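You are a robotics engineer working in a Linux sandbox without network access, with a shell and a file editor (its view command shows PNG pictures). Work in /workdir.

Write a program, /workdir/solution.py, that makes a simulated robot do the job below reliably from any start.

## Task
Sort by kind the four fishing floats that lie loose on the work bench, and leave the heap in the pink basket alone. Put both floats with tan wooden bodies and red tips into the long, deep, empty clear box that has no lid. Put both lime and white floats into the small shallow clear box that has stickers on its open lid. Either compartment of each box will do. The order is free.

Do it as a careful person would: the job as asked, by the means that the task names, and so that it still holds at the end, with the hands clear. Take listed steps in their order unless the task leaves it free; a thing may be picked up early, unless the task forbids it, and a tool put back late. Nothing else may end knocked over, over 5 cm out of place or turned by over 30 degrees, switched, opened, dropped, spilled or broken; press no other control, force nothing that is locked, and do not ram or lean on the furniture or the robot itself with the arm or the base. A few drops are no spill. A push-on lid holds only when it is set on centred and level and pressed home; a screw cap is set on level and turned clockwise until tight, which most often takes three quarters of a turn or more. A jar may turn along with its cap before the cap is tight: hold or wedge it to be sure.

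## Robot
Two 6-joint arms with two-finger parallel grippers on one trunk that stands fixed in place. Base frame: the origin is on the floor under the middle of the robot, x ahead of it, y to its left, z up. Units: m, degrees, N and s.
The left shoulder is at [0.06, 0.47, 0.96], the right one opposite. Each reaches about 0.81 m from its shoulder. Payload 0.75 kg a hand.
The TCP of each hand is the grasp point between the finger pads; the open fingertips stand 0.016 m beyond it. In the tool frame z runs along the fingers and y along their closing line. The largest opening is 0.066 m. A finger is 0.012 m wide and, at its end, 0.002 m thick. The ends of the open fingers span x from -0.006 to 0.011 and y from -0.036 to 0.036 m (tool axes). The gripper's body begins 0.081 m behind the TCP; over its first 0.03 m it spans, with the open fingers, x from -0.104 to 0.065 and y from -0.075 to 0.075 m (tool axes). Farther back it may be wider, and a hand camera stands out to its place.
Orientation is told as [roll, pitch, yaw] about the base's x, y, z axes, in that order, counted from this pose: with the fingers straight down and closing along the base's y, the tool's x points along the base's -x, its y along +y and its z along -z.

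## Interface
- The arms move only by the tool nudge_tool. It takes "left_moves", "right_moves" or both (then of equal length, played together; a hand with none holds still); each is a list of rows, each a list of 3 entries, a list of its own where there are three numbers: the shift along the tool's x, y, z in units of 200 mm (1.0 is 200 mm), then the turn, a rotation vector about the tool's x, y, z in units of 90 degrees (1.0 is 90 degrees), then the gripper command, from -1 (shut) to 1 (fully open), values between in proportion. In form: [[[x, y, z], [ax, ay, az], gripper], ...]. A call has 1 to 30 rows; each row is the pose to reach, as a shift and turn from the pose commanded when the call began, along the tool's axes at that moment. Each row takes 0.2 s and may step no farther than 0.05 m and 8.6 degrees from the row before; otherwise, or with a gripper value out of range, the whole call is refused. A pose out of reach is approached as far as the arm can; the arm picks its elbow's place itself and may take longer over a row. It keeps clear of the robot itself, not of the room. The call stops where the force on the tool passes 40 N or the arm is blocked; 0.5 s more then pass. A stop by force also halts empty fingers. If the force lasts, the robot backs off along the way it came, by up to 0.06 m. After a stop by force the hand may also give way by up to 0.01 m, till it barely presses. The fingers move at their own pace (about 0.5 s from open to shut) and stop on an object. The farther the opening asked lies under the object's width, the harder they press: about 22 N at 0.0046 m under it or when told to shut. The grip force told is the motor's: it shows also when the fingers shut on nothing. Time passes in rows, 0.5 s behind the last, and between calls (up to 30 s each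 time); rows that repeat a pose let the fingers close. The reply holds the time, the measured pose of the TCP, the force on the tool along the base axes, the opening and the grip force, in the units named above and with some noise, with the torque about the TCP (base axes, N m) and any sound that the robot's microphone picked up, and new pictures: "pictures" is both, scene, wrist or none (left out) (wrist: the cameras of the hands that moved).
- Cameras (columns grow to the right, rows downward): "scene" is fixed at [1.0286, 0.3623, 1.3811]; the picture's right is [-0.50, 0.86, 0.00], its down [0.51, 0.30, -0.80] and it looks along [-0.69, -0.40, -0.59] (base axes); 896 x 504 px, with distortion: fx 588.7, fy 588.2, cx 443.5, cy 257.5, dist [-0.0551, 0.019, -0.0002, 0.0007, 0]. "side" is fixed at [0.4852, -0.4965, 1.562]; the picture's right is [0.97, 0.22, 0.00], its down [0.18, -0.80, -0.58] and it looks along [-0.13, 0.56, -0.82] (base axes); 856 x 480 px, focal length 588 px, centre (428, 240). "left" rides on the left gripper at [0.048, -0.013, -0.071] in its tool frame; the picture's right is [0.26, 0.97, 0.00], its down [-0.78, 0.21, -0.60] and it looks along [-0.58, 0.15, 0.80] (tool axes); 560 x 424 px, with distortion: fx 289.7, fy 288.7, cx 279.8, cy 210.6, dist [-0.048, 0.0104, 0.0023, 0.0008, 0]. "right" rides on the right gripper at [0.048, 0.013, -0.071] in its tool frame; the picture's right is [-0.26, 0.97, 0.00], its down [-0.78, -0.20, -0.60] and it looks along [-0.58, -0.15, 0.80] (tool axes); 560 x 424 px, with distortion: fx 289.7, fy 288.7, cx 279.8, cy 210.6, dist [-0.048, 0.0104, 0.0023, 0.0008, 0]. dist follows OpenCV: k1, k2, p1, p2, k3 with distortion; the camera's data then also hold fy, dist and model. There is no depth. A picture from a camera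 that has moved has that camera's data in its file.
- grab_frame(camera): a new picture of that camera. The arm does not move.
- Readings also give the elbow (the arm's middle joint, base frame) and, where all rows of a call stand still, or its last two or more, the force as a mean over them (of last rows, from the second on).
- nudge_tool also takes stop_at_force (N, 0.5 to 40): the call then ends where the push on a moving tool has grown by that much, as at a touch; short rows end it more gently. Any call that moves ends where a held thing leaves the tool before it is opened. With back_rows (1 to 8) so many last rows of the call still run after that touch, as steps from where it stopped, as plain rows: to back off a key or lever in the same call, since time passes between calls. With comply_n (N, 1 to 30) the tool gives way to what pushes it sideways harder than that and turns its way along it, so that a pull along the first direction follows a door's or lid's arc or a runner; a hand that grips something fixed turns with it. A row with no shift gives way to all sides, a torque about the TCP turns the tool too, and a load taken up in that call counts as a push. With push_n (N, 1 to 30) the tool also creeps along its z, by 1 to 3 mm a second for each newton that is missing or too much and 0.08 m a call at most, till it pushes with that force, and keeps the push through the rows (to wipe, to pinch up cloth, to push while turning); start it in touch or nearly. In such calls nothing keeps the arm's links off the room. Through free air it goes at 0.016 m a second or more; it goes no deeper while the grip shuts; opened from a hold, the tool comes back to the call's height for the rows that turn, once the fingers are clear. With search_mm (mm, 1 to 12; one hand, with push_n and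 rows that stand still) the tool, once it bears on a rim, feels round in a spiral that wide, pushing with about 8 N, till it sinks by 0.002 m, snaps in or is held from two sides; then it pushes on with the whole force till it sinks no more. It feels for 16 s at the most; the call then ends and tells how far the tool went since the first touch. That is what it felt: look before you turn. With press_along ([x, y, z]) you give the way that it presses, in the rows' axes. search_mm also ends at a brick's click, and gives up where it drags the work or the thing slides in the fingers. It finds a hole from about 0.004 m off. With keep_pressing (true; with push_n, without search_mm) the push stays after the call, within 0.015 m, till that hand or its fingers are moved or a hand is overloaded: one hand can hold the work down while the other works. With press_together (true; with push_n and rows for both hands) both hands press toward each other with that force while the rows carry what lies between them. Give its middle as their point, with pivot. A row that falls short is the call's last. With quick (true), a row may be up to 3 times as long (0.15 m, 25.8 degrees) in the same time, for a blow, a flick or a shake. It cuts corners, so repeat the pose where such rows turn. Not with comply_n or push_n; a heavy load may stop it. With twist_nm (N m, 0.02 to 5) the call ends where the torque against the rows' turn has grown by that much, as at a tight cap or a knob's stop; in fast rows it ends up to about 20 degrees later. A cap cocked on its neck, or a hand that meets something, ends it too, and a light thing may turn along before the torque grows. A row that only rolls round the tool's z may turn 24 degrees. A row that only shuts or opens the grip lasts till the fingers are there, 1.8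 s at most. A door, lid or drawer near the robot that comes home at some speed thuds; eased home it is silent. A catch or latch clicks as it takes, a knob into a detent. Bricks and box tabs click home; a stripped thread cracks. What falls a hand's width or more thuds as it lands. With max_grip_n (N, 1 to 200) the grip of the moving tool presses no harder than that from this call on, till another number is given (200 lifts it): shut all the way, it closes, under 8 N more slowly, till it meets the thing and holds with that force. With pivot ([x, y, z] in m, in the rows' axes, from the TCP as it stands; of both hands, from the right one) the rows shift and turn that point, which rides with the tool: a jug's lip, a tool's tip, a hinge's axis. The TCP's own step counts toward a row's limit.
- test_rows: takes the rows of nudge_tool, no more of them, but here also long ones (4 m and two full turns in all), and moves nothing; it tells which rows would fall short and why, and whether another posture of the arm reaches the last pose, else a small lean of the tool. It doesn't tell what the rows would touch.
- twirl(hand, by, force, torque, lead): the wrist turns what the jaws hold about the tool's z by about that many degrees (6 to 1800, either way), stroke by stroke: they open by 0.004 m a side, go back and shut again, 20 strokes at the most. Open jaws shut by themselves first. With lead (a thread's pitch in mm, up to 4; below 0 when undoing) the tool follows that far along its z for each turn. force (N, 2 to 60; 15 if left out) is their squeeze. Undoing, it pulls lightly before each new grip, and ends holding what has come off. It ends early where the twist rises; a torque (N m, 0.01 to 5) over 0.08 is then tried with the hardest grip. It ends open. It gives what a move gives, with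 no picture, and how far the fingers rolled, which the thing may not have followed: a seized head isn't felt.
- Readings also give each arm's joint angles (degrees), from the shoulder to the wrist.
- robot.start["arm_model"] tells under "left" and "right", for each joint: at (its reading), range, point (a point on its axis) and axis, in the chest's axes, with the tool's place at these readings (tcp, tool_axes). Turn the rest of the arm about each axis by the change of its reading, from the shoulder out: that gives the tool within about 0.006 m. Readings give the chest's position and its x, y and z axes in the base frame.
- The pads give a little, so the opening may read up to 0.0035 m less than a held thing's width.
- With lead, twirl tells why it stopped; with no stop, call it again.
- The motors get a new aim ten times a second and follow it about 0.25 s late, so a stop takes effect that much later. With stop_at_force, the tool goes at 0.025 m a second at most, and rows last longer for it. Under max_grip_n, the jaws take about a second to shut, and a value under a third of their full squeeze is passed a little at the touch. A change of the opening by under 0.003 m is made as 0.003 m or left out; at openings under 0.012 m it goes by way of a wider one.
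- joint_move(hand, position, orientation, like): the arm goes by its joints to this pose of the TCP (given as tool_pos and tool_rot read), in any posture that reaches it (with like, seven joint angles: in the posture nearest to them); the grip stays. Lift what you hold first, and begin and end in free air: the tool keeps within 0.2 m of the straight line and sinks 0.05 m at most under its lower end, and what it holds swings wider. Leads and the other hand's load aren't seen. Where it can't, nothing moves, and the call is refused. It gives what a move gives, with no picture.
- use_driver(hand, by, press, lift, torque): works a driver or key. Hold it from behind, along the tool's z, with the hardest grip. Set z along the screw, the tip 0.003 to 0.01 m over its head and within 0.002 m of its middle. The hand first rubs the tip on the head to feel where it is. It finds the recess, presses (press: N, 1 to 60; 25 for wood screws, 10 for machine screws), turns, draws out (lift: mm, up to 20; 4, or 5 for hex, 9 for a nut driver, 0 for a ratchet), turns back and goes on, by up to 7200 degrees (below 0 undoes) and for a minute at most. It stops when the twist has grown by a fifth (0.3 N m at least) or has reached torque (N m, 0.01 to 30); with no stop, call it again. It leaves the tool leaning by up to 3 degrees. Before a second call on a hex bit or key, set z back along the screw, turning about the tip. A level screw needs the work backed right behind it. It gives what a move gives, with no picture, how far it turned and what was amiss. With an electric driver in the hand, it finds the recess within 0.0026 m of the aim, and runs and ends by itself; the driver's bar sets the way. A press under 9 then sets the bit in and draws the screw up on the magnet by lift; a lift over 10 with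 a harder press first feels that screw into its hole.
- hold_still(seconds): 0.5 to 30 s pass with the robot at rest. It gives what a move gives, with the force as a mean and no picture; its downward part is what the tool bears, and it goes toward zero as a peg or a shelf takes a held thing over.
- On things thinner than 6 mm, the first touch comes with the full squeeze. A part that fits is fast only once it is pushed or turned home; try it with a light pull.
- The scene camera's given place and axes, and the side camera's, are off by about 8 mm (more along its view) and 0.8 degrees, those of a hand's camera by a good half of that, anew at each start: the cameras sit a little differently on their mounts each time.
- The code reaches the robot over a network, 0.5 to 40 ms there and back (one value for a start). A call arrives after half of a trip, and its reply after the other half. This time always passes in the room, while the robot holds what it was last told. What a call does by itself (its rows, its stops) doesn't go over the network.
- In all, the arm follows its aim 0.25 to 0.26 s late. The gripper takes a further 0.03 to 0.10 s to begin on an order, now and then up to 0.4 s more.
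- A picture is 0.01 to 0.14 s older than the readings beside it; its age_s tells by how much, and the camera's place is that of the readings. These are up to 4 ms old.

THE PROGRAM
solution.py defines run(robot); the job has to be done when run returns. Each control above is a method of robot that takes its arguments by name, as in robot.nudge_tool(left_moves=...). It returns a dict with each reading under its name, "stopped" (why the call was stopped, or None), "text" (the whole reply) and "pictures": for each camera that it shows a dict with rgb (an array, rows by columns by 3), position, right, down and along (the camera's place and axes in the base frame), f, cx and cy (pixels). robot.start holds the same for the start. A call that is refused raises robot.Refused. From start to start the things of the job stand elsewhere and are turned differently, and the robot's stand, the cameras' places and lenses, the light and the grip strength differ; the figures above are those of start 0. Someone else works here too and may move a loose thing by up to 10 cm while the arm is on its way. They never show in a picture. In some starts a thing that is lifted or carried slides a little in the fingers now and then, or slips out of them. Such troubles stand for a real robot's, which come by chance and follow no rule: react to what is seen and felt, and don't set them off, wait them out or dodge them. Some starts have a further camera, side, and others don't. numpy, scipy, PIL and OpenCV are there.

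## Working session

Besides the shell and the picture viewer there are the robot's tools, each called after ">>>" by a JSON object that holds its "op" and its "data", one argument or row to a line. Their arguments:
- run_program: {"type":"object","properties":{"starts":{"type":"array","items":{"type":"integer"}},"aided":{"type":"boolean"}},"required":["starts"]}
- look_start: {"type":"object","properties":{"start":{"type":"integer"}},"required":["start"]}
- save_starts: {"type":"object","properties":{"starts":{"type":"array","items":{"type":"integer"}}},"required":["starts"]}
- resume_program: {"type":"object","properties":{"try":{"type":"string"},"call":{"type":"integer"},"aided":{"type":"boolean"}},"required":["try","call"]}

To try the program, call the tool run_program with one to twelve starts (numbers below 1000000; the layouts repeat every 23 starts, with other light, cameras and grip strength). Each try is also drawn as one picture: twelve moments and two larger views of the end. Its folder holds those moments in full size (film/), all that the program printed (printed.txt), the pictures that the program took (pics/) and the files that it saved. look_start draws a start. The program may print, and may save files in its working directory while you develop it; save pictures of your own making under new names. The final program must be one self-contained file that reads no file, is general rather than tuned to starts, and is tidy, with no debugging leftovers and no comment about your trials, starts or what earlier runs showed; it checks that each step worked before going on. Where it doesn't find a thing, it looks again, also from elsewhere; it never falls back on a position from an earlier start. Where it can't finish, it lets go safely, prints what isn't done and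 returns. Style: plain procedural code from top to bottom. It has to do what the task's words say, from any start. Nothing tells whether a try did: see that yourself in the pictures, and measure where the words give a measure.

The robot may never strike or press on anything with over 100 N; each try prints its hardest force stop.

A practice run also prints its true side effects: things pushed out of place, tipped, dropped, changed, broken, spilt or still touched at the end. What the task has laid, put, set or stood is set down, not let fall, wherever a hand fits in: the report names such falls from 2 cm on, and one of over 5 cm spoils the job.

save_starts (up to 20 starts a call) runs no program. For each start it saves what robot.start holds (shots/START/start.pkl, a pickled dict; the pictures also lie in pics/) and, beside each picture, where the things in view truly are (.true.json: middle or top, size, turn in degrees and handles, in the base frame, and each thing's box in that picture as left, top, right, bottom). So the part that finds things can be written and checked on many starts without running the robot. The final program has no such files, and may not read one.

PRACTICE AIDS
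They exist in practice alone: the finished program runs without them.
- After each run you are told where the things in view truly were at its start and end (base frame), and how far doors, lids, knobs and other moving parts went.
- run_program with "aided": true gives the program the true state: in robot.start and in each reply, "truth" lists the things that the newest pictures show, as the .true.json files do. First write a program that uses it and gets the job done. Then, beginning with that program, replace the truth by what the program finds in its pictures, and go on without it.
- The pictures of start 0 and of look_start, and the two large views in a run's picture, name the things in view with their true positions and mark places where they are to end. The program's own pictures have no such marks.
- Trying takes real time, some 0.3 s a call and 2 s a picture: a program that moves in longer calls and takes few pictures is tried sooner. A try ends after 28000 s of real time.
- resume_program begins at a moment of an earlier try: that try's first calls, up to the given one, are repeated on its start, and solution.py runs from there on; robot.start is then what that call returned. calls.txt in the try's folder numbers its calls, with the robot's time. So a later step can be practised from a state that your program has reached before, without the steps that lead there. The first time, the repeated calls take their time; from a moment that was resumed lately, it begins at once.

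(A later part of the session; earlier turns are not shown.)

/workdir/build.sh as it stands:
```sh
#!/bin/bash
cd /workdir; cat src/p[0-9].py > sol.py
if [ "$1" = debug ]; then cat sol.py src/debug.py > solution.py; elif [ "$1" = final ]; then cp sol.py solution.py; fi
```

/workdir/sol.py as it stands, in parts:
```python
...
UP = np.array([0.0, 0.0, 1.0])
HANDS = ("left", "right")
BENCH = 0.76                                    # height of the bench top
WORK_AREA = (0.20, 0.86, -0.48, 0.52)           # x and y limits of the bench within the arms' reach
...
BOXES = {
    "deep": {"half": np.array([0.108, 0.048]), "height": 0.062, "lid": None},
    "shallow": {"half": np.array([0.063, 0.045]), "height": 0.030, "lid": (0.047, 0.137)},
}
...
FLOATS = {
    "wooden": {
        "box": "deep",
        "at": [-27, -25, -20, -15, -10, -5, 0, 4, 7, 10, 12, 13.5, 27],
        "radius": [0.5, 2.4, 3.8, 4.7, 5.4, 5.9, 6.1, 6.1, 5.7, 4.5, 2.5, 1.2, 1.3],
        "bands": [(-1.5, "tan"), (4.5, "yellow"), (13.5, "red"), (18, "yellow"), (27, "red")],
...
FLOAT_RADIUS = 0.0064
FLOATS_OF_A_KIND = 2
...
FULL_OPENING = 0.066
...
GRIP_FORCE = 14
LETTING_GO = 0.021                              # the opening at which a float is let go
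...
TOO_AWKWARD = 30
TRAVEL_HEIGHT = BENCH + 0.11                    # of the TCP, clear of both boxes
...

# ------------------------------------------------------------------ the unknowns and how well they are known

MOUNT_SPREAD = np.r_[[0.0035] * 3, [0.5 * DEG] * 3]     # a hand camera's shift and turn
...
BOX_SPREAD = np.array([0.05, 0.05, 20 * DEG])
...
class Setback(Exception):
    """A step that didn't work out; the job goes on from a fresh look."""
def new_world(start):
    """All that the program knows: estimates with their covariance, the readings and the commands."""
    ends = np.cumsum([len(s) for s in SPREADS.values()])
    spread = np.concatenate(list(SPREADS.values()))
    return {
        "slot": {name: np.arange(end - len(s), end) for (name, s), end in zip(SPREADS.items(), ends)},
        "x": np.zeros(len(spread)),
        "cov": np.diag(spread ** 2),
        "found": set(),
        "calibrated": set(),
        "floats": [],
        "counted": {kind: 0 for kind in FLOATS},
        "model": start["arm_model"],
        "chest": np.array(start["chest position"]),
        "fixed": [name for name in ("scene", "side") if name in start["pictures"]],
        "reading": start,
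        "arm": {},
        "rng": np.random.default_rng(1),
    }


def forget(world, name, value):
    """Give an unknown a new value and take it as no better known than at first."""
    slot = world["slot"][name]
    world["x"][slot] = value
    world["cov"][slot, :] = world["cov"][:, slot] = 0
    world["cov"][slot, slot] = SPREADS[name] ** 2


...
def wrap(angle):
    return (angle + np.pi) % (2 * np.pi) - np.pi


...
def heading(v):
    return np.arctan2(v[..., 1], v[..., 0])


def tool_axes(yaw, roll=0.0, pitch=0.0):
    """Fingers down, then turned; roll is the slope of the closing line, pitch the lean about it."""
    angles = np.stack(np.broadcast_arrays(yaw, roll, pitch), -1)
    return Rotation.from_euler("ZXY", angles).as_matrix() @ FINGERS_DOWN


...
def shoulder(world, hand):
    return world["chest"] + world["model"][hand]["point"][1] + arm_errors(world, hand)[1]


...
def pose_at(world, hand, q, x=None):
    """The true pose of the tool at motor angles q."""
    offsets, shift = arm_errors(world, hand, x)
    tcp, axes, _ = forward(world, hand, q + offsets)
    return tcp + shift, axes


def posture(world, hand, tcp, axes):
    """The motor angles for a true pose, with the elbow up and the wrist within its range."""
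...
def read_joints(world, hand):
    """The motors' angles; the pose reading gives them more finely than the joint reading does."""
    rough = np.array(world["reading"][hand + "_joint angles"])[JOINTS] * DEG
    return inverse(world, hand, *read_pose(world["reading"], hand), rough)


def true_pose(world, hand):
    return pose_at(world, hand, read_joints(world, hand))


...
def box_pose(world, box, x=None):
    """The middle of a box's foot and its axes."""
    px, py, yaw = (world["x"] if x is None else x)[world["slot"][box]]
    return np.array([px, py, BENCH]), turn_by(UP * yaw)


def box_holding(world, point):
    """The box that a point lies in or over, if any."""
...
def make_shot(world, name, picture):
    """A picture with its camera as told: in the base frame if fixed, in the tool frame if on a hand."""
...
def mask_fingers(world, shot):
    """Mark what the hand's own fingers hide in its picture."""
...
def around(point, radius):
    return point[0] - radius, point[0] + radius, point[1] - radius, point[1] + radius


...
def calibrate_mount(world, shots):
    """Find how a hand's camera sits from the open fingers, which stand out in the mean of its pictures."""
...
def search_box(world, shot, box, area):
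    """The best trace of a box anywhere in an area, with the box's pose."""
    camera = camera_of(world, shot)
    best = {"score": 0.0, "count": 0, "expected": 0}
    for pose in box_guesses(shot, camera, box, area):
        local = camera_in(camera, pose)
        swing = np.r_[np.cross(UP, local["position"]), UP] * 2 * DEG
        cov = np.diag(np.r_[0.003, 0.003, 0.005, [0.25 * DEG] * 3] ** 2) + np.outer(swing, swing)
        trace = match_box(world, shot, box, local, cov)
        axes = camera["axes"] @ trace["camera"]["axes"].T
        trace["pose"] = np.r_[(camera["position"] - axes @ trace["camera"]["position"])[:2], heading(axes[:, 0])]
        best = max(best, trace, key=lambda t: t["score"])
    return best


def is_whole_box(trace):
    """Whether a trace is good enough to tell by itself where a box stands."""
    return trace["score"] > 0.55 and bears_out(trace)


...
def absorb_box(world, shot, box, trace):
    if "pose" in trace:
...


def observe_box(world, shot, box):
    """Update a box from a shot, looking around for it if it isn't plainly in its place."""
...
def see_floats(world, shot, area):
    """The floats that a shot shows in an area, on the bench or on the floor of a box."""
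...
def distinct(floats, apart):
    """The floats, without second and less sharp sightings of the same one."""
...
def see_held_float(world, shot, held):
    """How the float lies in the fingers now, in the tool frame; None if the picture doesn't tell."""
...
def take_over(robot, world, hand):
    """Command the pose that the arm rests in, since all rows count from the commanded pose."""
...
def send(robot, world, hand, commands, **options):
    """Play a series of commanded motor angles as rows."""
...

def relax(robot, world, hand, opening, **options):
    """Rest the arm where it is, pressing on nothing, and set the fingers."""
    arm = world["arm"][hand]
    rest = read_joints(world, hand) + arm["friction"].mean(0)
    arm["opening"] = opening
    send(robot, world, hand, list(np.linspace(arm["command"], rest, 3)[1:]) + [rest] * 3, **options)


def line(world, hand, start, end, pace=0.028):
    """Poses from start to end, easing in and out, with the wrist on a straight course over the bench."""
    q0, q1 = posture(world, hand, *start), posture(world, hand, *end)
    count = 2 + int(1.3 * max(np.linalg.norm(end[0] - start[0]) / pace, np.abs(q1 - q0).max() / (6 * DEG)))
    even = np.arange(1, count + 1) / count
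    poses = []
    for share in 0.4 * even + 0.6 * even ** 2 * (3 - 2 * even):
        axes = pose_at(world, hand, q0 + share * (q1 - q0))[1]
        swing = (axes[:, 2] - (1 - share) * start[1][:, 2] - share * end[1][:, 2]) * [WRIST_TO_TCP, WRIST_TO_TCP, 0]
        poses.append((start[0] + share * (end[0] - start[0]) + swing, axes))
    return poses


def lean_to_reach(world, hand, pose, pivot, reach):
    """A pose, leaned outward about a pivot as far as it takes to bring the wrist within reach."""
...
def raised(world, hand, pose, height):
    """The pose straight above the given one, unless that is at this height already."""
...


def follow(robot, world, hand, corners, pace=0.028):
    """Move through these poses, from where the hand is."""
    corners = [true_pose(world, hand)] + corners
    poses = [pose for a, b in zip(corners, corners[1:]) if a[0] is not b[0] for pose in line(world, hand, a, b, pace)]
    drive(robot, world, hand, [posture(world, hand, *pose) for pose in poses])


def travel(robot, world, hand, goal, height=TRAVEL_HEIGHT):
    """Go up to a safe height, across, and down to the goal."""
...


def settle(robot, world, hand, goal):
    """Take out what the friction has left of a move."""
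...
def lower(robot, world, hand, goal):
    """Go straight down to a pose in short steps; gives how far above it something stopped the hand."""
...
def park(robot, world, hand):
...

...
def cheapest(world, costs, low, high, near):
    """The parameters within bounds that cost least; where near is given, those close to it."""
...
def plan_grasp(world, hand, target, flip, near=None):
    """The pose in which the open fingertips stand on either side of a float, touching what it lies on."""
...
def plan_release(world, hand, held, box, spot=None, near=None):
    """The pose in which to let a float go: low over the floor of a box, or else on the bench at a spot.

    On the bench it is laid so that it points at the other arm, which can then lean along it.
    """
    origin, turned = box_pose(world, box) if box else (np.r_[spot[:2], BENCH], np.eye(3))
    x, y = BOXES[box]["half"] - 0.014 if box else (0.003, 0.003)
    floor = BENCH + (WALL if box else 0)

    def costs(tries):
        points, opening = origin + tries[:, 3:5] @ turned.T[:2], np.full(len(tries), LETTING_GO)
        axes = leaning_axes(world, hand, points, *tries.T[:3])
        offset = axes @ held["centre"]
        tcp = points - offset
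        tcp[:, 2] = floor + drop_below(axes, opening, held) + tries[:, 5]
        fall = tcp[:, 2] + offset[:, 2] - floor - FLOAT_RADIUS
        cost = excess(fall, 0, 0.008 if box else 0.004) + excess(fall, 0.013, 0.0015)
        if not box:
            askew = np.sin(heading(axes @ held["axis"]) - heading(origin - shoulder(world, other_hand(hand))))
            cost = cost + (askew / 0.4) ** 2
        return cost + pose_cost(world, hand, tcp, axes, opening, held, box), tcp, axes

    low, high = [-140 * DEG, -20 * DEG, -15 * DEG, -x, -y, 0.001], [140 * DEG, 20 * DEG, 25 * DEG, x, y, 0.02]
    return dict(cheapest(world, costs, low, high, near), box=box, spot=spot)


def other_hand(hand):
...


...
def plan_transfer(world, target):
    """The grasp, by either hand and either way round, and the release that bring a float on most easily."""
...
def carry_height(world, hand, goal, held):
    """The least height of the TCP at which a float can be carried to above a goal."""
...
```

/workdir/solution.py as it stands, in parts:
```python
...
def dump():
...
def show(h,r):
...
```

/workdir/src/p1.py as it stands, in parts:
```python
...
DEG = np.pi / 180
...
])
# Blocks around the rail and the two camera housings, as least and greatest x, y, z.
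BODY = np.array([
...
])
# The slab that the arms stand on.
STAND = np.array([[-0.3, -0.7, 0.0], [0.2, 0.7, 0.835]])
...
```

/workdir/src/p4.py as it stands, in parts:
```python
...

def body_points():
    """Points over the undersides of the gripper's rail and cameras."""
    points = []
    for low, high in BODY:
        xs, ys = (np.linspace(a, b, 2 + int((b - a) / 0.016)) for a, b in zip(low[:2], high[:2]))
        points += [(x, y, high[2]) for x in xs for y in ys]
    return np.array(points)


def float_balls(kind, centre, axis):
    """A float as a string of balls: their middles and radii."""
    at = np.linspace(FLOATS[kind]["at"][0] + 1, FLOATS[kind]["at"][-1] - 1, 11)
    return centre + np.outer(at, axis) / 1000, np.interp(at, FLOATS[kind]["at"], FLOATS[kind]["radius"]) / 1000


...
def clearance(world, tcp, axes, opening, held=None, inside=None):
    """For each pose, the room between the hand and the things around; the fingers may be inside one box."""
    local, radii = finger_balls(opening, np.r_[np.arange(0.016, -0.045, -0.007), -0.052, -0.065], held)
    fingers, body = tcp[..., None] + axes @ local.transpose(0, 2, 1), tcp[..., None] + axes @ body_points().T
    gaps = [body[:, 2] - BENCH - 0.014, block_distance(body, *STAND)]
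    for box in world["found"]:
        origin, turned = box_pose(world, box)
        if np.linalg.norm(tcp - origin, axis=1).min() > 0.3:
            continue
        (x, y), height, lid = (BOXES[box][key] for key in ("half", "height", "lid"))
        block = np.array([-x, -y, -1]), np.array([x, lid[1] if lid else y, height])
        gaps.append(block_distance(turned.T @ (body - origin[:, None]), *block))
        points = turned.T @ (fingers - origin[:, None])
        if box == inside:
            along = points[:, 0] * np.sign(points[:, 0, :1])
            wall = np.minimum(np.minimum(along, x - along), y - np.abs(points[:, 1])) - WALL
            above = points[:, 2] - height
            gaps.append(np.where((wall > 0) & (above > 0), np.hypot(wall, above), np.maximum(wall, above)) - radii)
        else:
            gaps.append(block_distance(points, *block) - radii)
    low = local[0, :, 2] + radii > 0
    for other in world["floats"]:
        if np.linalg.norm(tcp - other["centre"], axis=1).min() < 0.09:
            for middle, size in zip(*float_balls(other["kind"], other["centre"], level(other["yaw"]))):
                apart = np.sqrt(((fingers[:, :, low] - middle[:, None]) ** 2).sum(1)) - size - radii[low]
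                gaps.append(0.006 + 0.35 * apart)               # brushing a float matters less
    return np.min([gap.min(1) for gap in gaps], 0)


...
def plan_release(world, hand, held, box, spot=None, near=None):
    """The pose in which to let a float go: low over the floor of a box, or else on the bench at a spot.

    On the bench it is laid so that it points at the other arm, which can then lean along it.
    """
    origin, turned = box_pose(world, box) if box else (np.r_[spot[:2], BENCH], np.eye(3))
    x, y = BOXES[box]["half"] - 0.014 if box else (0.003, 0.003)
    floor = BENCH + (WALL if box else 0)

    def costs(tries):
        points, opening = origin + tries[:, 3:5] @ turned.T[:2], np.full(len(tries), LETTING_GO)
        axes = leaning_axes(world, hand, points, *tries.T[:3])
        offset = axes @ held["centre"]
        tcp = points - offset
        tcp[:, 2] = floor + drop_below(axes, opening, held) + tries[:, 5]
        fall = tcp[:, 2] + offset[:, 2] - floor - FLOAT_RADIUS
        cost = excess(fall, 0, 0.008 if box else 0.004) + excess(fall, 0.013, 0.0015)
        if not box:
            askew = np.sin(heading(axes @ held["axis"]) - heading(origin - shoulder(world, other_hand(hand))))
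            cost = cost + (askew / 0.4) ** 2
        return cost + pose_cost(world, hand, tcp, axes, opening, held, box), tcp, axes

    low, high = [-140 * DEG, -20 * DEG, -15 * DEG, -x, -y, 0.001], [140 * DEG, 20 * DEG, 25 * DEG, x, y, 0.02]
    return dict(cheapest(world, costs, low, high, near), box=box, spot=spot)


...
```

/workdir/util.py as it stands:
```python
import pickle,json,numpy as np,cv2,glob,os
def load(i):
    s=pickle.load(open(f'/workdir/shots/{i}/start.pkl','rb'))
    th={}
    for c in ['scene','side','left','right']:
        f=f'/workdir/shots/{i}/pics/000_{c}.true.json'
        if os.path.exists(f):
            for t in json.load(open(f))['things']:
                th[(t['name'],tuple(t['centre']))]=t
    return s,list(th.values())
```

View /workdir/v/prof.jpg

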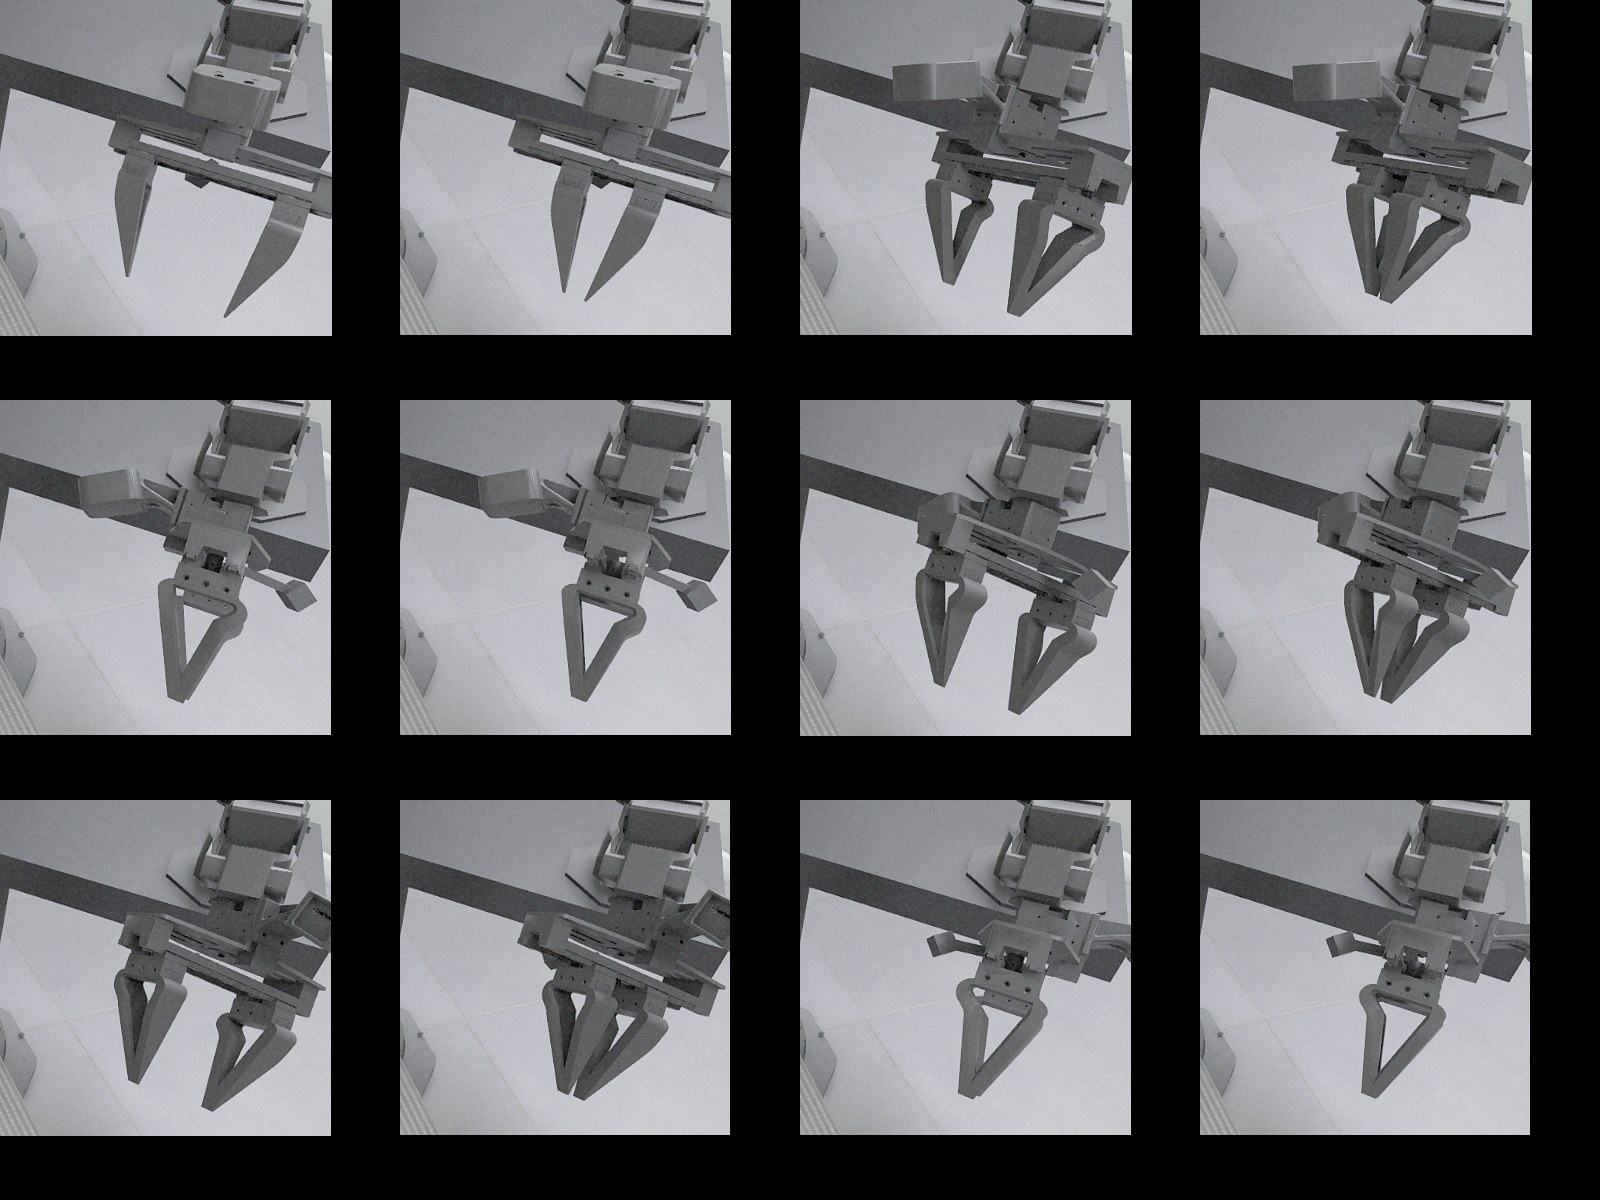

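```bash
cd /workdir && python3 - <<'EOF'
s=open('src/p1.py').read()
old=s[s.index("# Blocks around the rail"):s.index("# The slab that")]
s=s.replace(old,'''# Bars across the gripper's underside, as tool x, z and half length: rail, hand camera, second housing.
BODY_BARS = [(-0.022, -0.081, 0.076), (0.0, -0.081, 0.076), (0.022, -0.081, 0.076),
             (0.031, -0.077, 0.016), (0.039, -0.074, 0.024), (0.047, -0.069, 0.024), (0.055, -0.065, 0.024),
             (0.065, -0.076, 0.024), (-0.04, -0.11, 0.02), (-0.055, -0.092, 0.026), (-0.073, -0.092, 0.026),
             (-0.091, -0.092, 0.026), (-0.11, -0.092, 0.026)]
BODY = np.array([(x, y, z) for x, z, half in BODY_BARS for y in np.linspace(-half, half, 2 + int(half / 0.008))])
''')
open('src/p1.py','w').write(s)
s=open('src/p4.py').read()
old=s[s.index("def body_points"):s.index("def float_balls")]
s=s.replace(old,'').replace("body_points().T","BODY.T")
s=s.replace("[140 * DEG, 20 * DEG, 25 * DEG, x, y, 0.02]","[140 * DEG, 20 * DEG, 42 * DEG, x, y, 0.02]").replace("-20 * DEG, -15 * DEG, -x","-20 * DEG, -10 * DEG, -x")
open('src/p4.py','w').write(s)
EOF
./build.sh; export OMP_NUM_THREADS=1; (python3 t10.py 0 12 > o1.txt & python3 t10.py 12 23 > o2.txt; wait); cat o1.txt o2.txt | grep -v 'r [012]\.'
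```

```text
 0 w [0.61 0.2 ] l g 0.5 [  2   0 -14  30] | r 5.1 deep [-12  16  31  38  12   8] room 7 fall 12 1.1s [8.9, 4.2, 5.1]
 0 w [0.51 0.13] l g 0.4 [ 0 -1 -7 28] | r 4.0 deep [-10  13  31  34  14   3] room 7 fall 8 1.4s [3.8, 7.7, 3.9]
 1 w [0.57 0.17] l g 0.9 [ -7   0 -15  30] | r 4.5 deep [-10  10  31  34  13   5] room 6 fall 8 1.4s [4.3, 4.5, 5.2]
 1 w [0.44 0.14] l g 0.1 [ 0  0  0 30] | r 3.9 deep [-10   9  31  40  14   2] room 8 fall 10 1.5s [3.7, 4.2, 3.7]
 2 w [0.56 0.21] l g 0.0 [ 0 -1 -3 29] | r 4.5 deep [-12  14  32  37  14   5] room 8 fall 11 1.3s [5.9, 3.9, 4.8]
 2 w [0.51 0.13] l g 0.2 [-1 -2  0 29] | r 4.3 deep [-13  14  32  39  14   3] room 7 fall 11 1.7s [3.7, 4.2, 3.8]
 3 w [0.61 0.21] l g 3.2 [ 18   0 -24  32] | r 4.1 deep [-5 -4 29 54 13  5] room 6 fall 5 1.1s [6.0, 4.8, 5.1]
 3 w [0.5 0.2] l g 0.1 [ 1  0  1 33] | r 3.8 deep [-10  10  31  35  14   1] room 7 fall 9 1.2s [3.7, 3.6, 3.8]
 4 w [0.58 0.17] l g 3.0 [-12   0 -27  30] | r 5.5 deep [  0 -10  29 -70 -12  10] room 6 fall 12 1.5s [5.2, 3.8, 4.7]
 4 w [0.49 0.11] l g 0.1 [-1 -1  1 30] | r 3.8 deep [ -3  -3  29 -57 -14   2] room 8 fall 10 1.9s [3.8, 3.4, 3.5]
 5 w [0.53 0.11] l g 6.6 [ 5 12  0 22] | r 3.9 deep [-10   5  30  49  14   2] room 8 fall 10 1.4s [7.7, 3.7, 4.2]
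 5 w [0.41 0.1 ] l g 0.0 [ 0  0  0 33] | r 3.9 deep [-9  9 31 42 14  2] room 7 fall 10 2.1s [3.7, 3.7, 3.6]
 7 w [0.63 0.33] l g 4.7 [34  0 17 34] | r 6.1 deep [-20  14  35  39  17   1] room 7 fall 14 5.5s [6.2, 6.3, 7.8]
 7 w [0.61 0.25] l g 0.3 [ -2   0 -11  29] | r 5.1 deep [-14   9  33  44  15   1] room 5 fall 5 1.5s [5.1, 6.1, 5.8]
 7 l [0.52 0.05] l g 2.1 [ 15   0 -20  34] | r 11.8 None [94  5 18 -1  3  1] room 37 fall 2 3.7s [1.6, 1.6, 1.6]
 8 w [0.66 0.26] l g 1.0 [  3   0 -19  30] | r 5.6 deep [-14  12  34  36  14   3] room 5 fall 7 1.1s [8.7, 6.1, 5.7]
 8 w [0.53 0.24] l g 0.2 [ 1  0  1 31] | r 4.6 deep [-10  -2  32  56  15   2] room 7 fall 11 1.2s [4.5, 11.0, 4.9]
 8 l [0.43 0.09] l g 0.0 [ 0  0  0 32] | r 4.9 shallow [ 9  1 36 29 -3  5] room 7 fall 12 1.8s [4.9, 5.0, 5.0]
 9 w [0.57 0.26] l g 0.1 [-1  0  1 29] | r 3.6 deep [-7  2 30 54 14  1] room 8 fall 9 1.7s [10.3, 3.6, 4.0]
 9 w [0.56 0.19] l g 0.2 [-1  1 -5 29] | r 4.1 deep [-10  11  31  36  14   4] room 7 fall 9 2.0s [3.8, 3.6, 4.1]
 9 l [0.48 0.03] l g 1.5 [  5   0 -18  29] | r 3.0 shallow [17 -8 28 29 16  3] room 7 fall 7 1.2s [3.4, 3.5, 3.5]
10 w [0.6  0.23] l g 0.5 [ 0  3  0 29] | r 4.4 deep [-10  -2  32  53  15   1] room 7 fall 10 1.4s [6.8, 4.5, 4.7]
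10 w [0.51 0.17] l g 0.3 [-1  1  1 34] | r 4.4 deep [-13   9  33  44  16   1] room 7 fall 9 1.6s [4.4, 5.4, 4.5]
11 w [0.64 0.23] l g 1.5 [  9   0 -20  33] | r 5.3 deep [-12  17  31  37  12   8] room 7 fall 12 1.1s [6.3, 4.8, 5.2]
11 w [0.5  0.16] l g 0.1 [ 0  0  0 32] | r 3.9 deep [-9  9 31 42 14  2] room 8 fall 10 1.6s [3.7, 3.5, 3.7]
12 w [0.59 0.21] l g 0.2 [ 0  0 -9 29] | r 3.3 deep [-16  10  29 -39 -12   4] room 8 fall 8 1.3s [6.5, 3.5, 3.5]
12 w [0.53 0.2 ] l g 0.4 [ 0  2  2 29] | r 3.2 deep [-17  10  29 -41 -12   1] room 8 fall 8 1.8s [3.1, 3.9, 3.2]
13 w [0.57 0.23] l g 0.2 [ 1  1  3 29] | r 3.7 deep [-8  2 30 54 14  1] room 8 fall 10 1.9s [4.2, 3.8, 3.8]
13 w [0.56 0.15] l g 1.3 [ -9   0 -18  30] | r 4.9 deep [-12  15  32  28  13   5] room 6 fall 10 1.5s [4.4, 4.8, 4.5]
14 w [0.64 0.23] l g 0.8 [ -2   0 -18  29] | r 4.5 deep [-10  14  31  38  13   4] room 6 fall 8 1.0s [8.5, 4.7, 5.2]
14 w [0.48 0.16] l g 0.1 [ 0  0  1 32] | r 3.9 deep [-10   9  31  40  14   2] room 8 fall 10 1.2s [3.7, 3.5, 3.8]
16 w [0.64 0.25] l g 1.5 [  8   0 -20  32] | r 3.9 deep [-4  5 26 48 11  9] room 8 fall 11 1.2s [3.3, 3.0, 3.5]
16 w [0.48 0.16] l g 0.1 [ 1  0  1 33] | r 3.1 deep [-13  12  28  35  12   2] room 8 fall 8 1.2s [2.9, 5.2, 2.9]
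17 w [0.67 0.26] l g 2.2 [ 13   0 -25  33] | r 5.2 deep [-8  9 30 44 12 10] room 7 fall 13 1.3s [6.0, 4.9, 5.3]
17 w [0.59 0.18] l g 4.2 [-18   0 -33  31] | r 4.9 deep [-8  6 30 49 13  4] room 5 fall 6 1.2s [4.6, 5.4, 4.8]
18 w [0.57 0.16] l g 0.9 [  9   0 -15  30] | r 4.5 deep [-10  10  31  34  13   5] room 6 fall 8 1.3s [8.4, 4.4, 5.1]
18 w [0.42 0.12] l g 0.1 [ 0  0  0 30] | r 3.9 deep [-9  9 31 42 14  2] room 8 fall 10 2.0s [3.5, 3.8, 3.5]
19 w [0.6  0.28] l g 0.3 [ 0  1  6 29] | r 5.3 deep [-9 -3 35 56 18  1] room 7 fall 13 1.1s [5.9, 5.3, 5.6]
19 w [0.48 0.18] l g 0.1 [-1  0  1 29] | r 6.0 deep [-13  10  36  40  17   2] room 6 fall 11 1.6s [6.0, 6.4, 6.2]
19 l [0.42 0.11] l g 0.3 [ 0 -2  0 29] | r 10.1 None [-81   1   6   2   3   1] room 25 fall -0 4.8s [0.4, 0.4, 0.4]
20 w [0.54 0.21] l g 1.6 [ 3 -2  0 28] | r 3.7 deep [-10  10  31  42  14   2] room 8 fall 9 2.0s [4.8, 3.5, 4.7]
20 w [0.5  0.22] l g 1.1 [ 1  2  1 29] | r 3.7 deep [-7  0 30 49 14  1] room 8 fall 9 1.6s [3.7, 8.0, 3.9]
21 w [0.66 0.24] l g 1.0 [  2   0 -19  29] | r 21.3 deep [68  5 19 69 33  1] room 0 fall 8 7.1s [18.0, 21.4, 13.9]
21 w [0.52 0.14] l g 0.0 [ 0 -1 -4 29] | r 11.3 deep [-18   4  42  49  20   1] room 3 fall 11 5.1s [22.6, 22.3, 14.6]
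22 w [0.64 0.26] l g 2.1 [ 15   0 -22  33] | r 6.8 deep [  2 -10  31 -71 -13   9] room 5 fall 12 2.2s [6.0, 4.5, 5.4]
22 w [0.59 0.2 ] l g 0.3 [  0   0 -10  29] | r 4.7 deep [ -5   2  31 -50 -14   6] room 6 fall 10 1.6s [5.2, 4.9, 4.5]
22 l [0.48 0.11] l g 0.0 [ 0  0  0 30] | r 13.7 None [-84  -1   0   1  -3   1] room 34 fall -1 3.3s [0.2, 0.2, 0.2]
```

```bash
cd /workdir && python3 - <<'EOF'
s=open('src/p4.py').read()
s=s.replace('''    return dict(cheapest(world, costs, low, high, near), box=box, spot=spot)
''','''    plans = [cheapest(world, costs, low, high, near)]
    while near is None and len(plans) < 4 and 5 < min(plan["cost"] for plan in plans) < TOO_AWKWARD * 2:
        plans.append(cheapest(world, costs, low, high, None))
    return dict(min(plans, key=lambda plan: plan["cost"]), box=box, spot=spot)
''')
open('src/p4.py','w').write(s)

s=open('src/p3.py').read()
old=s[s.index("def relax("):s.index("def line(")]
s=s.replace(old,'''def relax(robot, world, hand):
    """Rest the arm where it is, so that it presses on nothing."""
    arm = world["arm"][hand]
    rest = read_joints(world, hand) + arm["friction"].mean(0)
    send(robot, world, hand, list(np.linspace(arm["command"], rest, 4)[1:]))


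def set_fingers(robot, world, hand, opening):
    world["arm"][hand]["opening"] = opening
    send(robot, world, hand, [world["arm"][hand]["command"]] * 3, max_grip_n=GRIP_FORCE)


def is_holding(world, hand):
    return world["arm"][hand]["opening"] == 0 and 0.003 < world["reading"][hand + "_width"] < 0.018


''')
old=s[s.index("def line("):s.index("    even = np.arange")]
s=s.replace(old,'''def line(world, hand, start, end):
    """Poses from start to end, easing in and out, with the wrist on a straight course over the bench."""
    q0, q1 = posture(world, hand, *start), posture(world, hand, *end)
    pace = 0.014 if min(start[0][2], end[0][2]) < TRAVEL_HEIGHT - 0.01 else 0.028
    count = 2 + int(1.3 * max(np.linalg.norm(end[0] - start[0]) / pace, np.abs(q1 - q0).max() / (6 * DEG)))
''')
s=s.replace("def follow(robot, world, hand, corners, pace=0.028):","def follow(robot, world, hand, corners):")
s=s.replace("if a[0] is not b[0] for pose in line(world, hand, a, b, pace)]","for pose in line(world, hand, a, b)]")
open('src/p3.py','w').write(s)

s=open('src/p2.py').read()
s=s.replace('''        swing = np.r_[np.cross(UP, local["position"]), UP] * 2 * DEG
        cov = np.diag(np.r_[0.003, 0.003, 0.005, [0.25 * DEG] * 3] ** 2) + np.outer(swing, swing)
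''','''        swings = np.c_[np.cross(np.eye(3), local["position"]), np.eye(3)] * np.c_[[tilt, tilt, 2 * DEG]]
        cov = np.diag(np.r_[0.003, 0.003, 0.005, [0.25 * DEG] * 3] ** 2) + swings.T @ swings
''')
s=s.replace('''    best = {"score": 0.0, "count": 0, "expected": 0}
''','''    tilt = 3.5 * DEG if shot["name"] in set(HANDS) - world["calibrated"] else 0.0
    best = {"score": 0.0, "count": 0, "expected": 0}
''')
open('src/p2.py','w').write(s)

s=open('src/p1.py').read()
s=s.replace('''        "counted": {kind: 0 for kind in FLOATS},
''','''        "phantoms": [],
''')
s=s.replace('''
# ------------------------------------------------------------------ the unknowns''','''# Places on the bench that each hand looks at when something is missing.
LOOKOUTS = {"left": [(0.58, 0.16), (0.40, 0.10), (0.50, 0.33), (0.70, 0.30)],
            "right": [(0.50, -0.12), (0.34, -0.04), (0.42, -0.28), (0.64, -0.20)]}
ROUNDS = 18                                     # of looking for a float and moving it

# ------------------------------------------------------------------ the unknowns''',1)
open('src/p1.py','w').write(s)
EOF
cat > src/p5.py <<'EOF'

# ------------------------------------------------------------------ looking

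def take_shot(robot, world, name):
    return make_shot(world, name, robot.grab_frame(camera=name)["pictures"][name])


def digest(world, shot):
    """Bring the boxes and the calibration up to date from a shot, and note in it which boxes it bears out."""
    if shot["name"] in HANDS:
        mask_fingers(world, shot)
    for box in world["found"]:
        world["cov"][world["slot"][box], world["slot"][box]] += (0.006 * BOX_SPREAD) ** 2
    shot["boxes"] = [box for box in sorted(world["found"]) if observe_box(world, shot, box)]
    forget(world, "play", 0)
    return shot


def go_to_view(robot, world, hand, point, spin=0.0, ahead=0.11, distance=0.2):
    """Bring a hand's camera to where it sees a point on the bench past the fingers."""
    point = np.r_[point[:2], BENCH]
    axes = tool_axes(heading(point - shoulder(world, hand)) + spin)
    view = lean_to_reach(world, hand, (point - axes @ [-ahead, 0, distance], axes), point, 0.585)
    park(robot, world, other_hand(hand))
    travel(robot, world, hand, raised(world, hand, view, TRAVEL_HEIGHT))


def shots_from_all_round(robot, world, hands):
    """Pictures by the hands of one part of the bench after another, each from two sides."""
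    for spin in (0, 50 * DEG):
        for hand in hands:
            for point in LOOKOUTS[hand]:
                go_to_view(robot, world, hand, point, spin if hand == "right" else -spin)
                yield take_shot(robot, world, hand)


def fixed_shots(robot, world):
    for hand in HANDS:
        park(robot, world, hand)
    return [take_shot(robot, world, name) for name in world["fixed"]]


def nearest_hand(world, point):
    return min(HANDS, key=lambda hand: np.linalg.norm(point - shoulder(world, hand)))


def find_boxes(robot, world, shots):
    """Find the boxes that aren't known, in these shots or else with the hands' cameras."""
    def adopt(box, shots, least):
        traces = [(search_box(world, shot, box, WORK_AREA), shot) for shot in shots]
        trace, shot = max(traces, key=lambda pair: pair[0]["score"], default=({"score": 0}, None))
        if trace["score"] > least and is_whole_box(trace):
            absorb_box(world, shot, box, trace)
            forget(world, "play", 0)

    for box in sorted(set(BOXES) - world["found"]):
        adopt(box, shots, 0.62)
    views = shots_from_all_round(robot, world, HANDS)
    while len(world["found"]) < len(BOXES):
        shot = next(views, None)
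        if shot is None:
            raise Setback("a box can't be found")
        mask_fingers(world, shot)
        for box in sorted(set(BOXES) - world["found"]):
            adopt(box, [shot], 0.7)


def calibrate(robot, world, hand):
    """Find out how an arm and its camera truly stand, from three views of the box nearest to it."""
    box = min(BOXES, key=lambda name: np.linalg.norm(box_pose(world, name)[0] - shoulder(world, hand)))
    shots = []
    for spin, ahead, distance in ((0, 0.14, 0.23), (-50 * DEG, 0.10, 0.2), (50 * DEG, 0.10, 0.17)):
        go_to_view(robot, world, hand, box_pose(world, box)[0], spin, ahead, distance)
        shots.append(take_shot(robot, world, hand))
    if not calibrate_mount(world, shots):
        print("the", hand, "camera doesn't show its fingers clearly")
    if sum(box in digest(world, shot)["boxes"] for shot in shots) < 2:
        world["found"].remove(box)
        forget(world, hand, 0)
        raise Setback(f"the {hand} hand doesn't see the {box} box where it was expected")
    world["calibrated"].add(hand)


def is_home(world, one):
    return box_holding(world, one["centre"]) == FLOATS[one["kind"]]["box"]


def note_floats(world, shot, area):
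    """The floats that a shot shows in an area; they replace earlier sightings at the same places."""
    seen = see_floats(world, shot, area)
    world["floats"] = seen + [old for old in world["floats"]
                              if all(np.linalg.norm(old["centre"] - new["centre"]) > 0.018 for new in seen)]
    return seen


def count_in_box(robot, world, kind):
    """How many floats of a kind lie in their box, looked at from up to three sides."""
    box, most = FLOATS[kind]["box"], 0
    hand = nearest_hand(world, box_pose(world, box)[0])
    for spin in (0, 60 * DEG, -60 * DEG):
        go_to_view(robot, world, hand, box_pose(world, box)[0], spin, 0.09, 0.2)
        shot = digest(world, take_shot(robot, world, hand))
        seen = note_floats(world, shot, around(box_pose(world, box)[0], 0.2))
        if box in shot["boxes"]:
            most = max(most, sum(one["kind"] == kind and is_home(world, one) for one in seen))
        if most >= FLOATS_OF_A_KIND:
            break
    return most


def find_strays(robot, world):
    """The floats that aren't in their boxes yet; none only when all have been counted there."""
    shots = fixed_shots(robot, world)
    find_boxes(robot, world, shots)
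    for hand in HANDS:
        if hand not in world["calibrated"]:
            calibrate(robot, world, hand)
    seen = distinct([one for shot in shots for one in see_floats(world, digest(world, shot), WORK_AREA)], 0.016)
    seen = [one for one in seen if all(np.linalg.norm(one["centre"] - at) > 0.015 for at in world["phantoms"])]
    world["floats"] = distinct(seen + [one for one in world["floats"] if is_home(world, one)], 0.016)
    if all(is_home(world, one) for one in world["floats"]):
        world["count"] = {kind: count_in_box(robot, world, kind) for kind in FLOATS}
        if min(world["count"].values()) >= FLOATS_OF_A_KIND:
            return []
    views = shots_from_all_round(robot, world, HANDS)
    while all(is_home(world, one) for one in world["floats"]):
        shot = next(views, None)
        if shot is None:
            raise Setback("a float can't be found")
        note_floats(world, digest(world, shot), WORK_AREA)
    return [one for one in world["floats"] if not is_home(world, one)]


# ------------------------------------------------------------------ moving one float

def look_for(robot, world, hand, target, radius):
    """A float as the hand's camera sees it now, within a radius of where it was; None if it is gone."""
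    world["floats"] = [one for one in world["floats"] if one is not target]
    seen = note_floats(world, digest(world, take_shot(robot, world, hand)), around(target["centre"], radius + 0.03))
    seen = [one for one in seen if one["kind"] == target["kind"] and not is_home(world, one)]
    found = min(seen, key=lambda one: np.linalg.norm(one["centre"] - target["centre"]), default=None)
    if found is None or np.linalg.norm(found["centre"] - target["centre"]) > radius:
        return None
    world["floats"] = [one for one in world["floats"] if one is not found]
    return found


def has_moved(one, earlier):
    return np.linalg.norm(one["centre"] - earlier["centre"]) > 0.012 or abs(wrap(one["yaw"] - earlier["yaw"])) > 15 * DEG


def above(pose, height):
    return pose[0] + UP * height, pose[1]


def close_in(robot, world, target):
    """Bring the open fingers to just over a float, looking on the way; gives the grasp and the release."""
    world["floats"] = [one for one in world["floats"] if one is not target]
    for _ in range(4):
        grasp, release = plan_transfer(world, target)
        if grasp["cost"] + release["cost"] > 2 * TOO_AWKWARD:
            raise Setback(f"no hand fits at the {target['kind']} float or at its box")
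        hand, axes, planned = grasp["hand"], grasp["pose"][1], target
        view = lean_to_reach(world, hand, (target["centre"] - axes @ [-0.04, 0, 0.14], axes), target["centre"], 0.59)
        park(robot, world, other_hand(hand))
        travel(robot, world, hand, raised(world, hand, view, TRAVEL_HEIGHT))
        target = look_for(robot, world, hand, planned, 0.13)
        if target is None:
            world["phantoms"].append(planned["centre"])
            raise Setback(f"the {planned['kind']} float isn't where it was")
        if has_moved(target, planned):
            continue
        grasp = plan_grasp(world, hand, target, grasp["flip"], grasp["choice"])
        world["arm"][hand]["opening"] = grasp["opening"]
        travel(robot, world, hand, above(grasp["pose"], 0.038))
        target = look_for(robot, world, hand, target, 0.02)
        if target is None or has_moved(target, planned):
            raise Setback(f"the {planned['kind']} float has moved")
        grasp = plan_grasp(world, hand, target, grasp["flip"], grasp["choice"])
        if grasp["cost"] < TOO_AWKWARD:
            return dict(grasp, origin=target["centre"]), release
    raise Setback(f"the {target['kind']} float keeps moving")


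def pinch(robot, world, grasp):
    """Set the fingertips lightly on the bench beside the float, shut them and lift it."""
    hand, pose = grasp["hand"], grasp["pose"]
    arm = world["arm"][hand]
    arm["opening"] = grasp["opening"]
    follow(robot, world, hand, [above(pose, 0.018)])
    settle(robot, world, hand, above(pose, 0.018))
    short = lower(robot, world, hand, above(pose, -0.003)) - 0.003
    if short < -0.002:
        short = lower(robot, world, hand, above(pose, -0.006)) - 0.006
    if short > 0.0045:
        raise Setback("the fingers have landed on something")
    relax(robot, world, hand)
    set_fingers(robot, world, hand, 0)
    if not 0.007 < world["reading"][hand + "_width"] < 0.016:
        set_fingers(robot, world, hand, grasp["opening"])
        raise Setback("the fingers have missed the float")
    arm["held"] = dict(grasp["held"], origin=grasp["origin"])
    follow(robot, world, hand, [above(pose, 0.03)])
    check_hold(robot, world, hand)


def check_hold(robot, world, hand):
    """Make sure that the float is still in the fingers and see how it lies there; gives the shot."""
    arm = world["arm"][hand]
    if not is_holding(world, hand):
        raise Setback("the float has slipped out")
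    shot = take_shot(robot, world, hand)
    arm["held"] = see_held_float(world, shot, arm["held"]) or arm["held"]
    return shot


def set_down(robot, world, hand, release):
    """Carry the held float to its box or spot, check the place from close by, lower it and let go."""
    arm, box = world["arm"][hand], release["box"]
    release = plan_release(world, hand, arm["held"], box, release["spot"], release["choice"])
    for _ in range(4):
        height = carry_height(world, hand, release["pose"], arm["held"])
        travel(robot, world, hand, raised(world, hand, release["pose"], height), height)
        shot = digest(world, check_hold(robot, world, hand))
        planned = release
        if box and box not in shot["boxes"]:
            go_to_view(robot, world, hand, box_pose(world, box)[0], ahead=0.15, distance=0.17)
            if box not in digest(world, check_hold(robot, world, hand))["boxes"]:
                raise Setback(f"the {box} box isn't where it was")
        release = plan_release(world, hand, arm["held"], box, release["spot"], release["choice"])
        if release["cost"] > planned["cost"] + 3:
            release = min(release, plan_release(world, hand, arm["held"], box, release["spot"]), key=lambda p: p["cost"])
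        if release["cost"] > 2 * TOO_AWKWARD:
            raise Setback("the hand doesn't fit where the float is to go")
        if np.linalg.norm((release["pose"][0] - true_pose(world, hand)[0])[:2]) < 0.015 and (not box or box in shot["boxes"]):
            break
    top = raised(world, hand, release["pose"], height)
    follow(robot, world, hand, [top, above(top, -0.008)])
    settle(robot, world, hand, above(top, -0.008))
    short = lower(robot, world, hand, release["pose"])
    if short + release["fall"] > 0.024:
        raise Setback("the hand is held up on the way down")
    if short > 0.002:
        relax(robot, world, hand)
    set_fingers(robot, world, hand, LETTING_GO)
    arm["held"] = None
    withdraw(robot, world, hand)


def withdraw(robot, world, hand):
    """Lift a hand straight up out of the things, and open it if it is empty."""
    here = true_pose(world, hand)
    if here[0][2] < TRAVEL_HEIGHT - 0.005:
        follow(robot, world, hand, [raised(world, hand, here, TRAVEL_HEIGHT)])
    if not is_holding(world, hand) and world["arm"][hand]["opening"] < FULL_OPENING:
        world["arm"][hand]["held"] = None
        set_fingers(robot, world, hand, FULL_OPENING)


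def move_float(robot, world, target):
    grasp, release = close_in(robot, world, target)
    hand, box = grasp["hand"], release["box"]
    pinch(robot, world, grasp)
    set_down(robot, world, hand, release)
    tcp = true_pose(world, hand)[0]
    seen = note_floats(world, digest(world, take_shot(robot, world, hand)), around(tcp, 0.1))
    arrived = any(one["kind"] == target["kind"] and box_holding(world, one["centre"]) == box for one in seen)
    print(f"a {target['kind']} float is", "set down" if arrived else "let go but not seen",
          f"in the {box} box" if box else "for the other hand")


def free_hands(robot, world):
    """After a setback: lay a float that is still held back where it came from, and lift the hands clear."""
    for hand in HANDS:
        held = world["arm"][hand]["held"]
        if held and is_holding(world, hand):
            box = box_holding(world, held["origin"])
            set_down(robot, world, hand, plan_release(world, hand, held, box, held["origin"]))
        withdraw(robot, world, hand)


# ------------------------------------------------------------------ the job

def run(robot):
    world = new_world(robot.start)
    for hand in HANDS:
        take_over(robot, world, hand)
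    setbacks, done = 0, False
    for _ in range(ROUNDS):
        try:
            free_hands(robot, world)
            strays = find_strays(robot, world)
            done = not strays
            if done:
                break
            move_float(robot, world, strays[setbacks % len(strays)])
        except (Setback, robot.Refused) as setback:
            print("setback:", setback)
            setbacks += 1
    for _ in range(3):
        try:
            free_hands(robot, world)
            for hand in HANDS:
                park(robot, world, hand)
            break
        except (Setback, robot.Refused) as setback:
            print("setback:", setback)
    if done:
        print("done: both wooden floats lie in the deep box and both lime floats in the shallow box")
        return
    for kind, shape in FLOATS.items():
        home = sum(one["kind"] == kind and is_home(world, one) for one in world["floats"])
        if home < FLOATS_OF_A_KIND:
            print(f"not done: only {home} of the {kind} floats seen in the {shape['box']} box")
EOF
python3 - <<'EOF'
s=open('/workdir/src/p4.py').read()
s=s.replace('''    return dict(min(plans, key=lambda plan: plan["cost"]), box=box, spot=spot)
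''','''    plan = min(plans, key=lambda one: one["cost"])
    tcp, axes = plan["pose"]
    return dict(plan, box=box, spot=spot, fall=(tcp + axes @ held["centre"])[2] - floor - FLOAT_RADIUS)
''')
open('/workdir/src/p4.py','w').write(s)
EOF
cat > src/debug.py <<'EOF'


# ================================================================== DEBUG ONLY
import pickle as _pk, time as _tm, traceback as _tb
_HIDE = "@HIDE@".split(",")
_LOG, _TXT = [], []
_G = {}
def _say(*a):
    _TXT.append("[%3d %5.1f] " % (_G.get("n", 0), _G.get("t", 0)) + " ".join(str(x) for x in a))
_print = print
def print(*a):
    _say("PRINT", *a); _print("[%d]" % _G.get("n", 0), *a)
def _slim(r):
    d = {k: v for k, v in r.items() if k not in ("pictures",)}
    d["pictures"] = {k: dict(p, rgb=cv2.imencode(".jpg", p["rgb"], [1, 97, cv2.IMWRITE_JPEG_SAMPLING_FACTOR, cv2.IMWRITE_JPEG_SAMPLING_FACTOR_444])[1]) for k, p in (r.get("pictures") or {}).items()}
    return d
class _Robot:
    def __init__(s, r):
        s.r = r; s.Refused = r.Refused
        s.start = dict(r.start, pictures={k: v for k, v in r.start["pictures"].items() if k not in _HIDE})
        _LOG.append(("start", None, _slim(r.start), None)); s.truth(r.start)
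    def truth(s, r):
        for t in r.get("truth") or []:
            if "float" in t["name"] or t["name"].endswith("box"):
                key = (t["name"], tuple(t["centre"]))
                if key not in _G.setdefault("tr", set()):
                    _G["tr"].add(key); _say("   TRUTH", t["name"], t["centre"], t["yaw"], t["tilt"])
    def __getattr__(s, name):
        def call(**kw):
            try:
                r = getattr(s.r, name)(**kw)
            except s.r.Refused as e:
                _say("REFUSED", name, e); raise
            _G["n"] = _G.get("n", 0) + 1; _G["t"] = r.get("t", _G.get("t", 0))
            w = _G.get("w")
            _LOG.append((name, kw, _slim(r), w and dict(x=w["x"].copy(), cov=w["cov"].astype(np.float64) if name == "grab_frame" else None, found=set(w["found"]), calibrated=set(w["calibrated"]), held={h: a["held"] for h, a in w["arm"].items()})))
            if r.get("stopped"): _say("STOPPED", r["stopped"])
            for line in r["text"].split("\n"):
                if "sound" in line or "heard" in line: _say("SOUND", line)
            s.truth(r)
            return r
        return call
def _mm(v): return np.round(np.asarray(v) * 1000, 1)
def _wrap(name, show):
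    f = globals()[name]
    def g(*a, **k):
        t0 = _tm.process_time()
        r = f(*a, **k)
        s = show(r, *a, **k)
        if s is not None: _say(name, s, "(%.1fs)" % (_tm.process_time() - t0))
        return r
    globals()[name] = g
def _nw(r, *a): _G["w"] = r
_wrap("new_world", _nw)
def _fl(f): return f and "%s %s %.0f L%.2f S%.1f" % (f["kind"], _mm(f["centre"]), f["yaw"] / DEG, f["likeness"], f["strength"])
def _drive(r, robot, w, h, aims, free=True):
    e = true_pose(w, h)[0] - pose_at(w, h, aims[-1])[0]
    return "%s n%d at %s err %s dq %s F %s w %.4f" % (h, len(aims), _mm(true_pose(w, h)[0]).round(), _mm(e), np.round((read_joints(w, h) - aims[-1]) / DEG, 1), w["reading"][h + "_contact_force"], w["reading"][h + "_width"])
_wrap("drive", _drive)
_wrap("set_fingers", lambda r, robot, w, h, o: "%s %.3f -> %.4f %.1fN z %.1f" % (h, o, w["reading"][h + "_width"], w["reading"][h + "_grasp_force"], true_pose(w, h)[0][2] * 1000))
_wrap("lower", lambda r, *a: "short %.1f" % (r * 1000))
_wrap("see_floats", lambda r, w, s, a: s["name"] + " " + " | ".join(_fl(f) for f in r))
_wrap("see_held_float", lambda r, w, s, h: "%s -> %s" % ((_mm(h["centre"]), h["axis"].round(2)), r and (_mm(r["centre"]), r["axis"].round(2), round(r["likeness"], 2))))
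_wrap("match_known_box", lambda r, w, s, b: "%s %s %d/%d x%d %.2f" % (s["name"], b, r["count"], r["expected"], r["crossed"], r["score"]))
_wrap("search_box", lambda r, w, s, b, a: "%s %s %d/%d %.2f %s" % (s["name"], b, r["count"], r["expected"], r["score"], np.round(r.get("pose", np.zeros(3)) / [.001, .001, DEG])))
def _ab(r, w, s, b, t):
    return "%s%s %s play %s" % (b, " NEW" if "pose" in t else "", np.round(w["x"][w["slot"][b]] / [.001, .001, DEG], 1), np.round(w["x"][w["slot"]["play"]] / np.r_[[.001] * 3, [DEG] * 3], 1))
_wrap("absorb_box", _ab)
def _arm(w, h): return np.round(w["x"][w["slot"][h]] / np.r_[[DEG] * 6, [.001] * 6, [DEG] * 3], 1)
_wrap("calibrate", lambda r, robot, w, h: "%s %s" % (h, _arm(w, h)))
_wrap("calibrate_mount", lambda r, w, s: "%s %s" % (r, _arm(w, s[0]["name"])[9:]))
def _gs(g): return "%s g %.1f %s" % (g["hand"], g["cost"], np.round(g["choice"] / [DEG, DEG, DEG, .001]))
def _rs(r): return "r %.1f %s %s fall %.0f" % (r["cost"], r["box"] or r["spot"].round(3), np.round(r["choice"] / [DEG, DEG, DEG, .001, .001, .001]), r["fall"] * 1000)
_wrap("plan_transfer", lambda r, *a: _gs(r[0]) + " " + _rs(r[1]))
_wrap("plan_grasp", lambda r, w, h, t, f, near=None: None if near is None else _gs(r))
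_wrap("plan_release", lambda r, w, h, held, b, spot=None, near=None: None if near is None else _rs(r))
_wrap("carry_height", lambda r, *a: "%.3f" % r)
_run = run
def run(robot):
    np.set_printoptions(suppress=True, linewidth=200)
    try:
        _run(_Robot(robot))
    except BaseException:
        _say(_tb.format_exc()); _print(_tb.format_exc()[-700:])
    finally:
        w = _G.get("w")
        if w:
            for h in w["arm"]: _say(h, _arm(w, h), np.round(w["arm"][h]["friction"] / DEG, 2).tolist())
        _say("cpu %.0f" % _tm.process_time())
        open("trace.txt", "w").write("\n".join(_TXT) + "\n")
        _pk.dump(_LOG, open("log.pkl", "wb"))
EOF
cat > build.sh <<'EOF'
#!/bin/bash
# ./build.sh [debug [hidden,cameras] | final]
cd /workdir; cat src/p[0-9].py > sol.py
if [ "$1" = debug ]; then cat sol.py <(sed "s/@HIDE@/$2/" src/debug.py) > solution.py; elif [ "$1" = final ]; then cp sol.py solution.py; fi
EOF
./build.sh debug; python3 -c "import solution"; python3 -m pyflakes sol.py 2>&1 | head
```

```text
python3.13: No module named pyflakes
```

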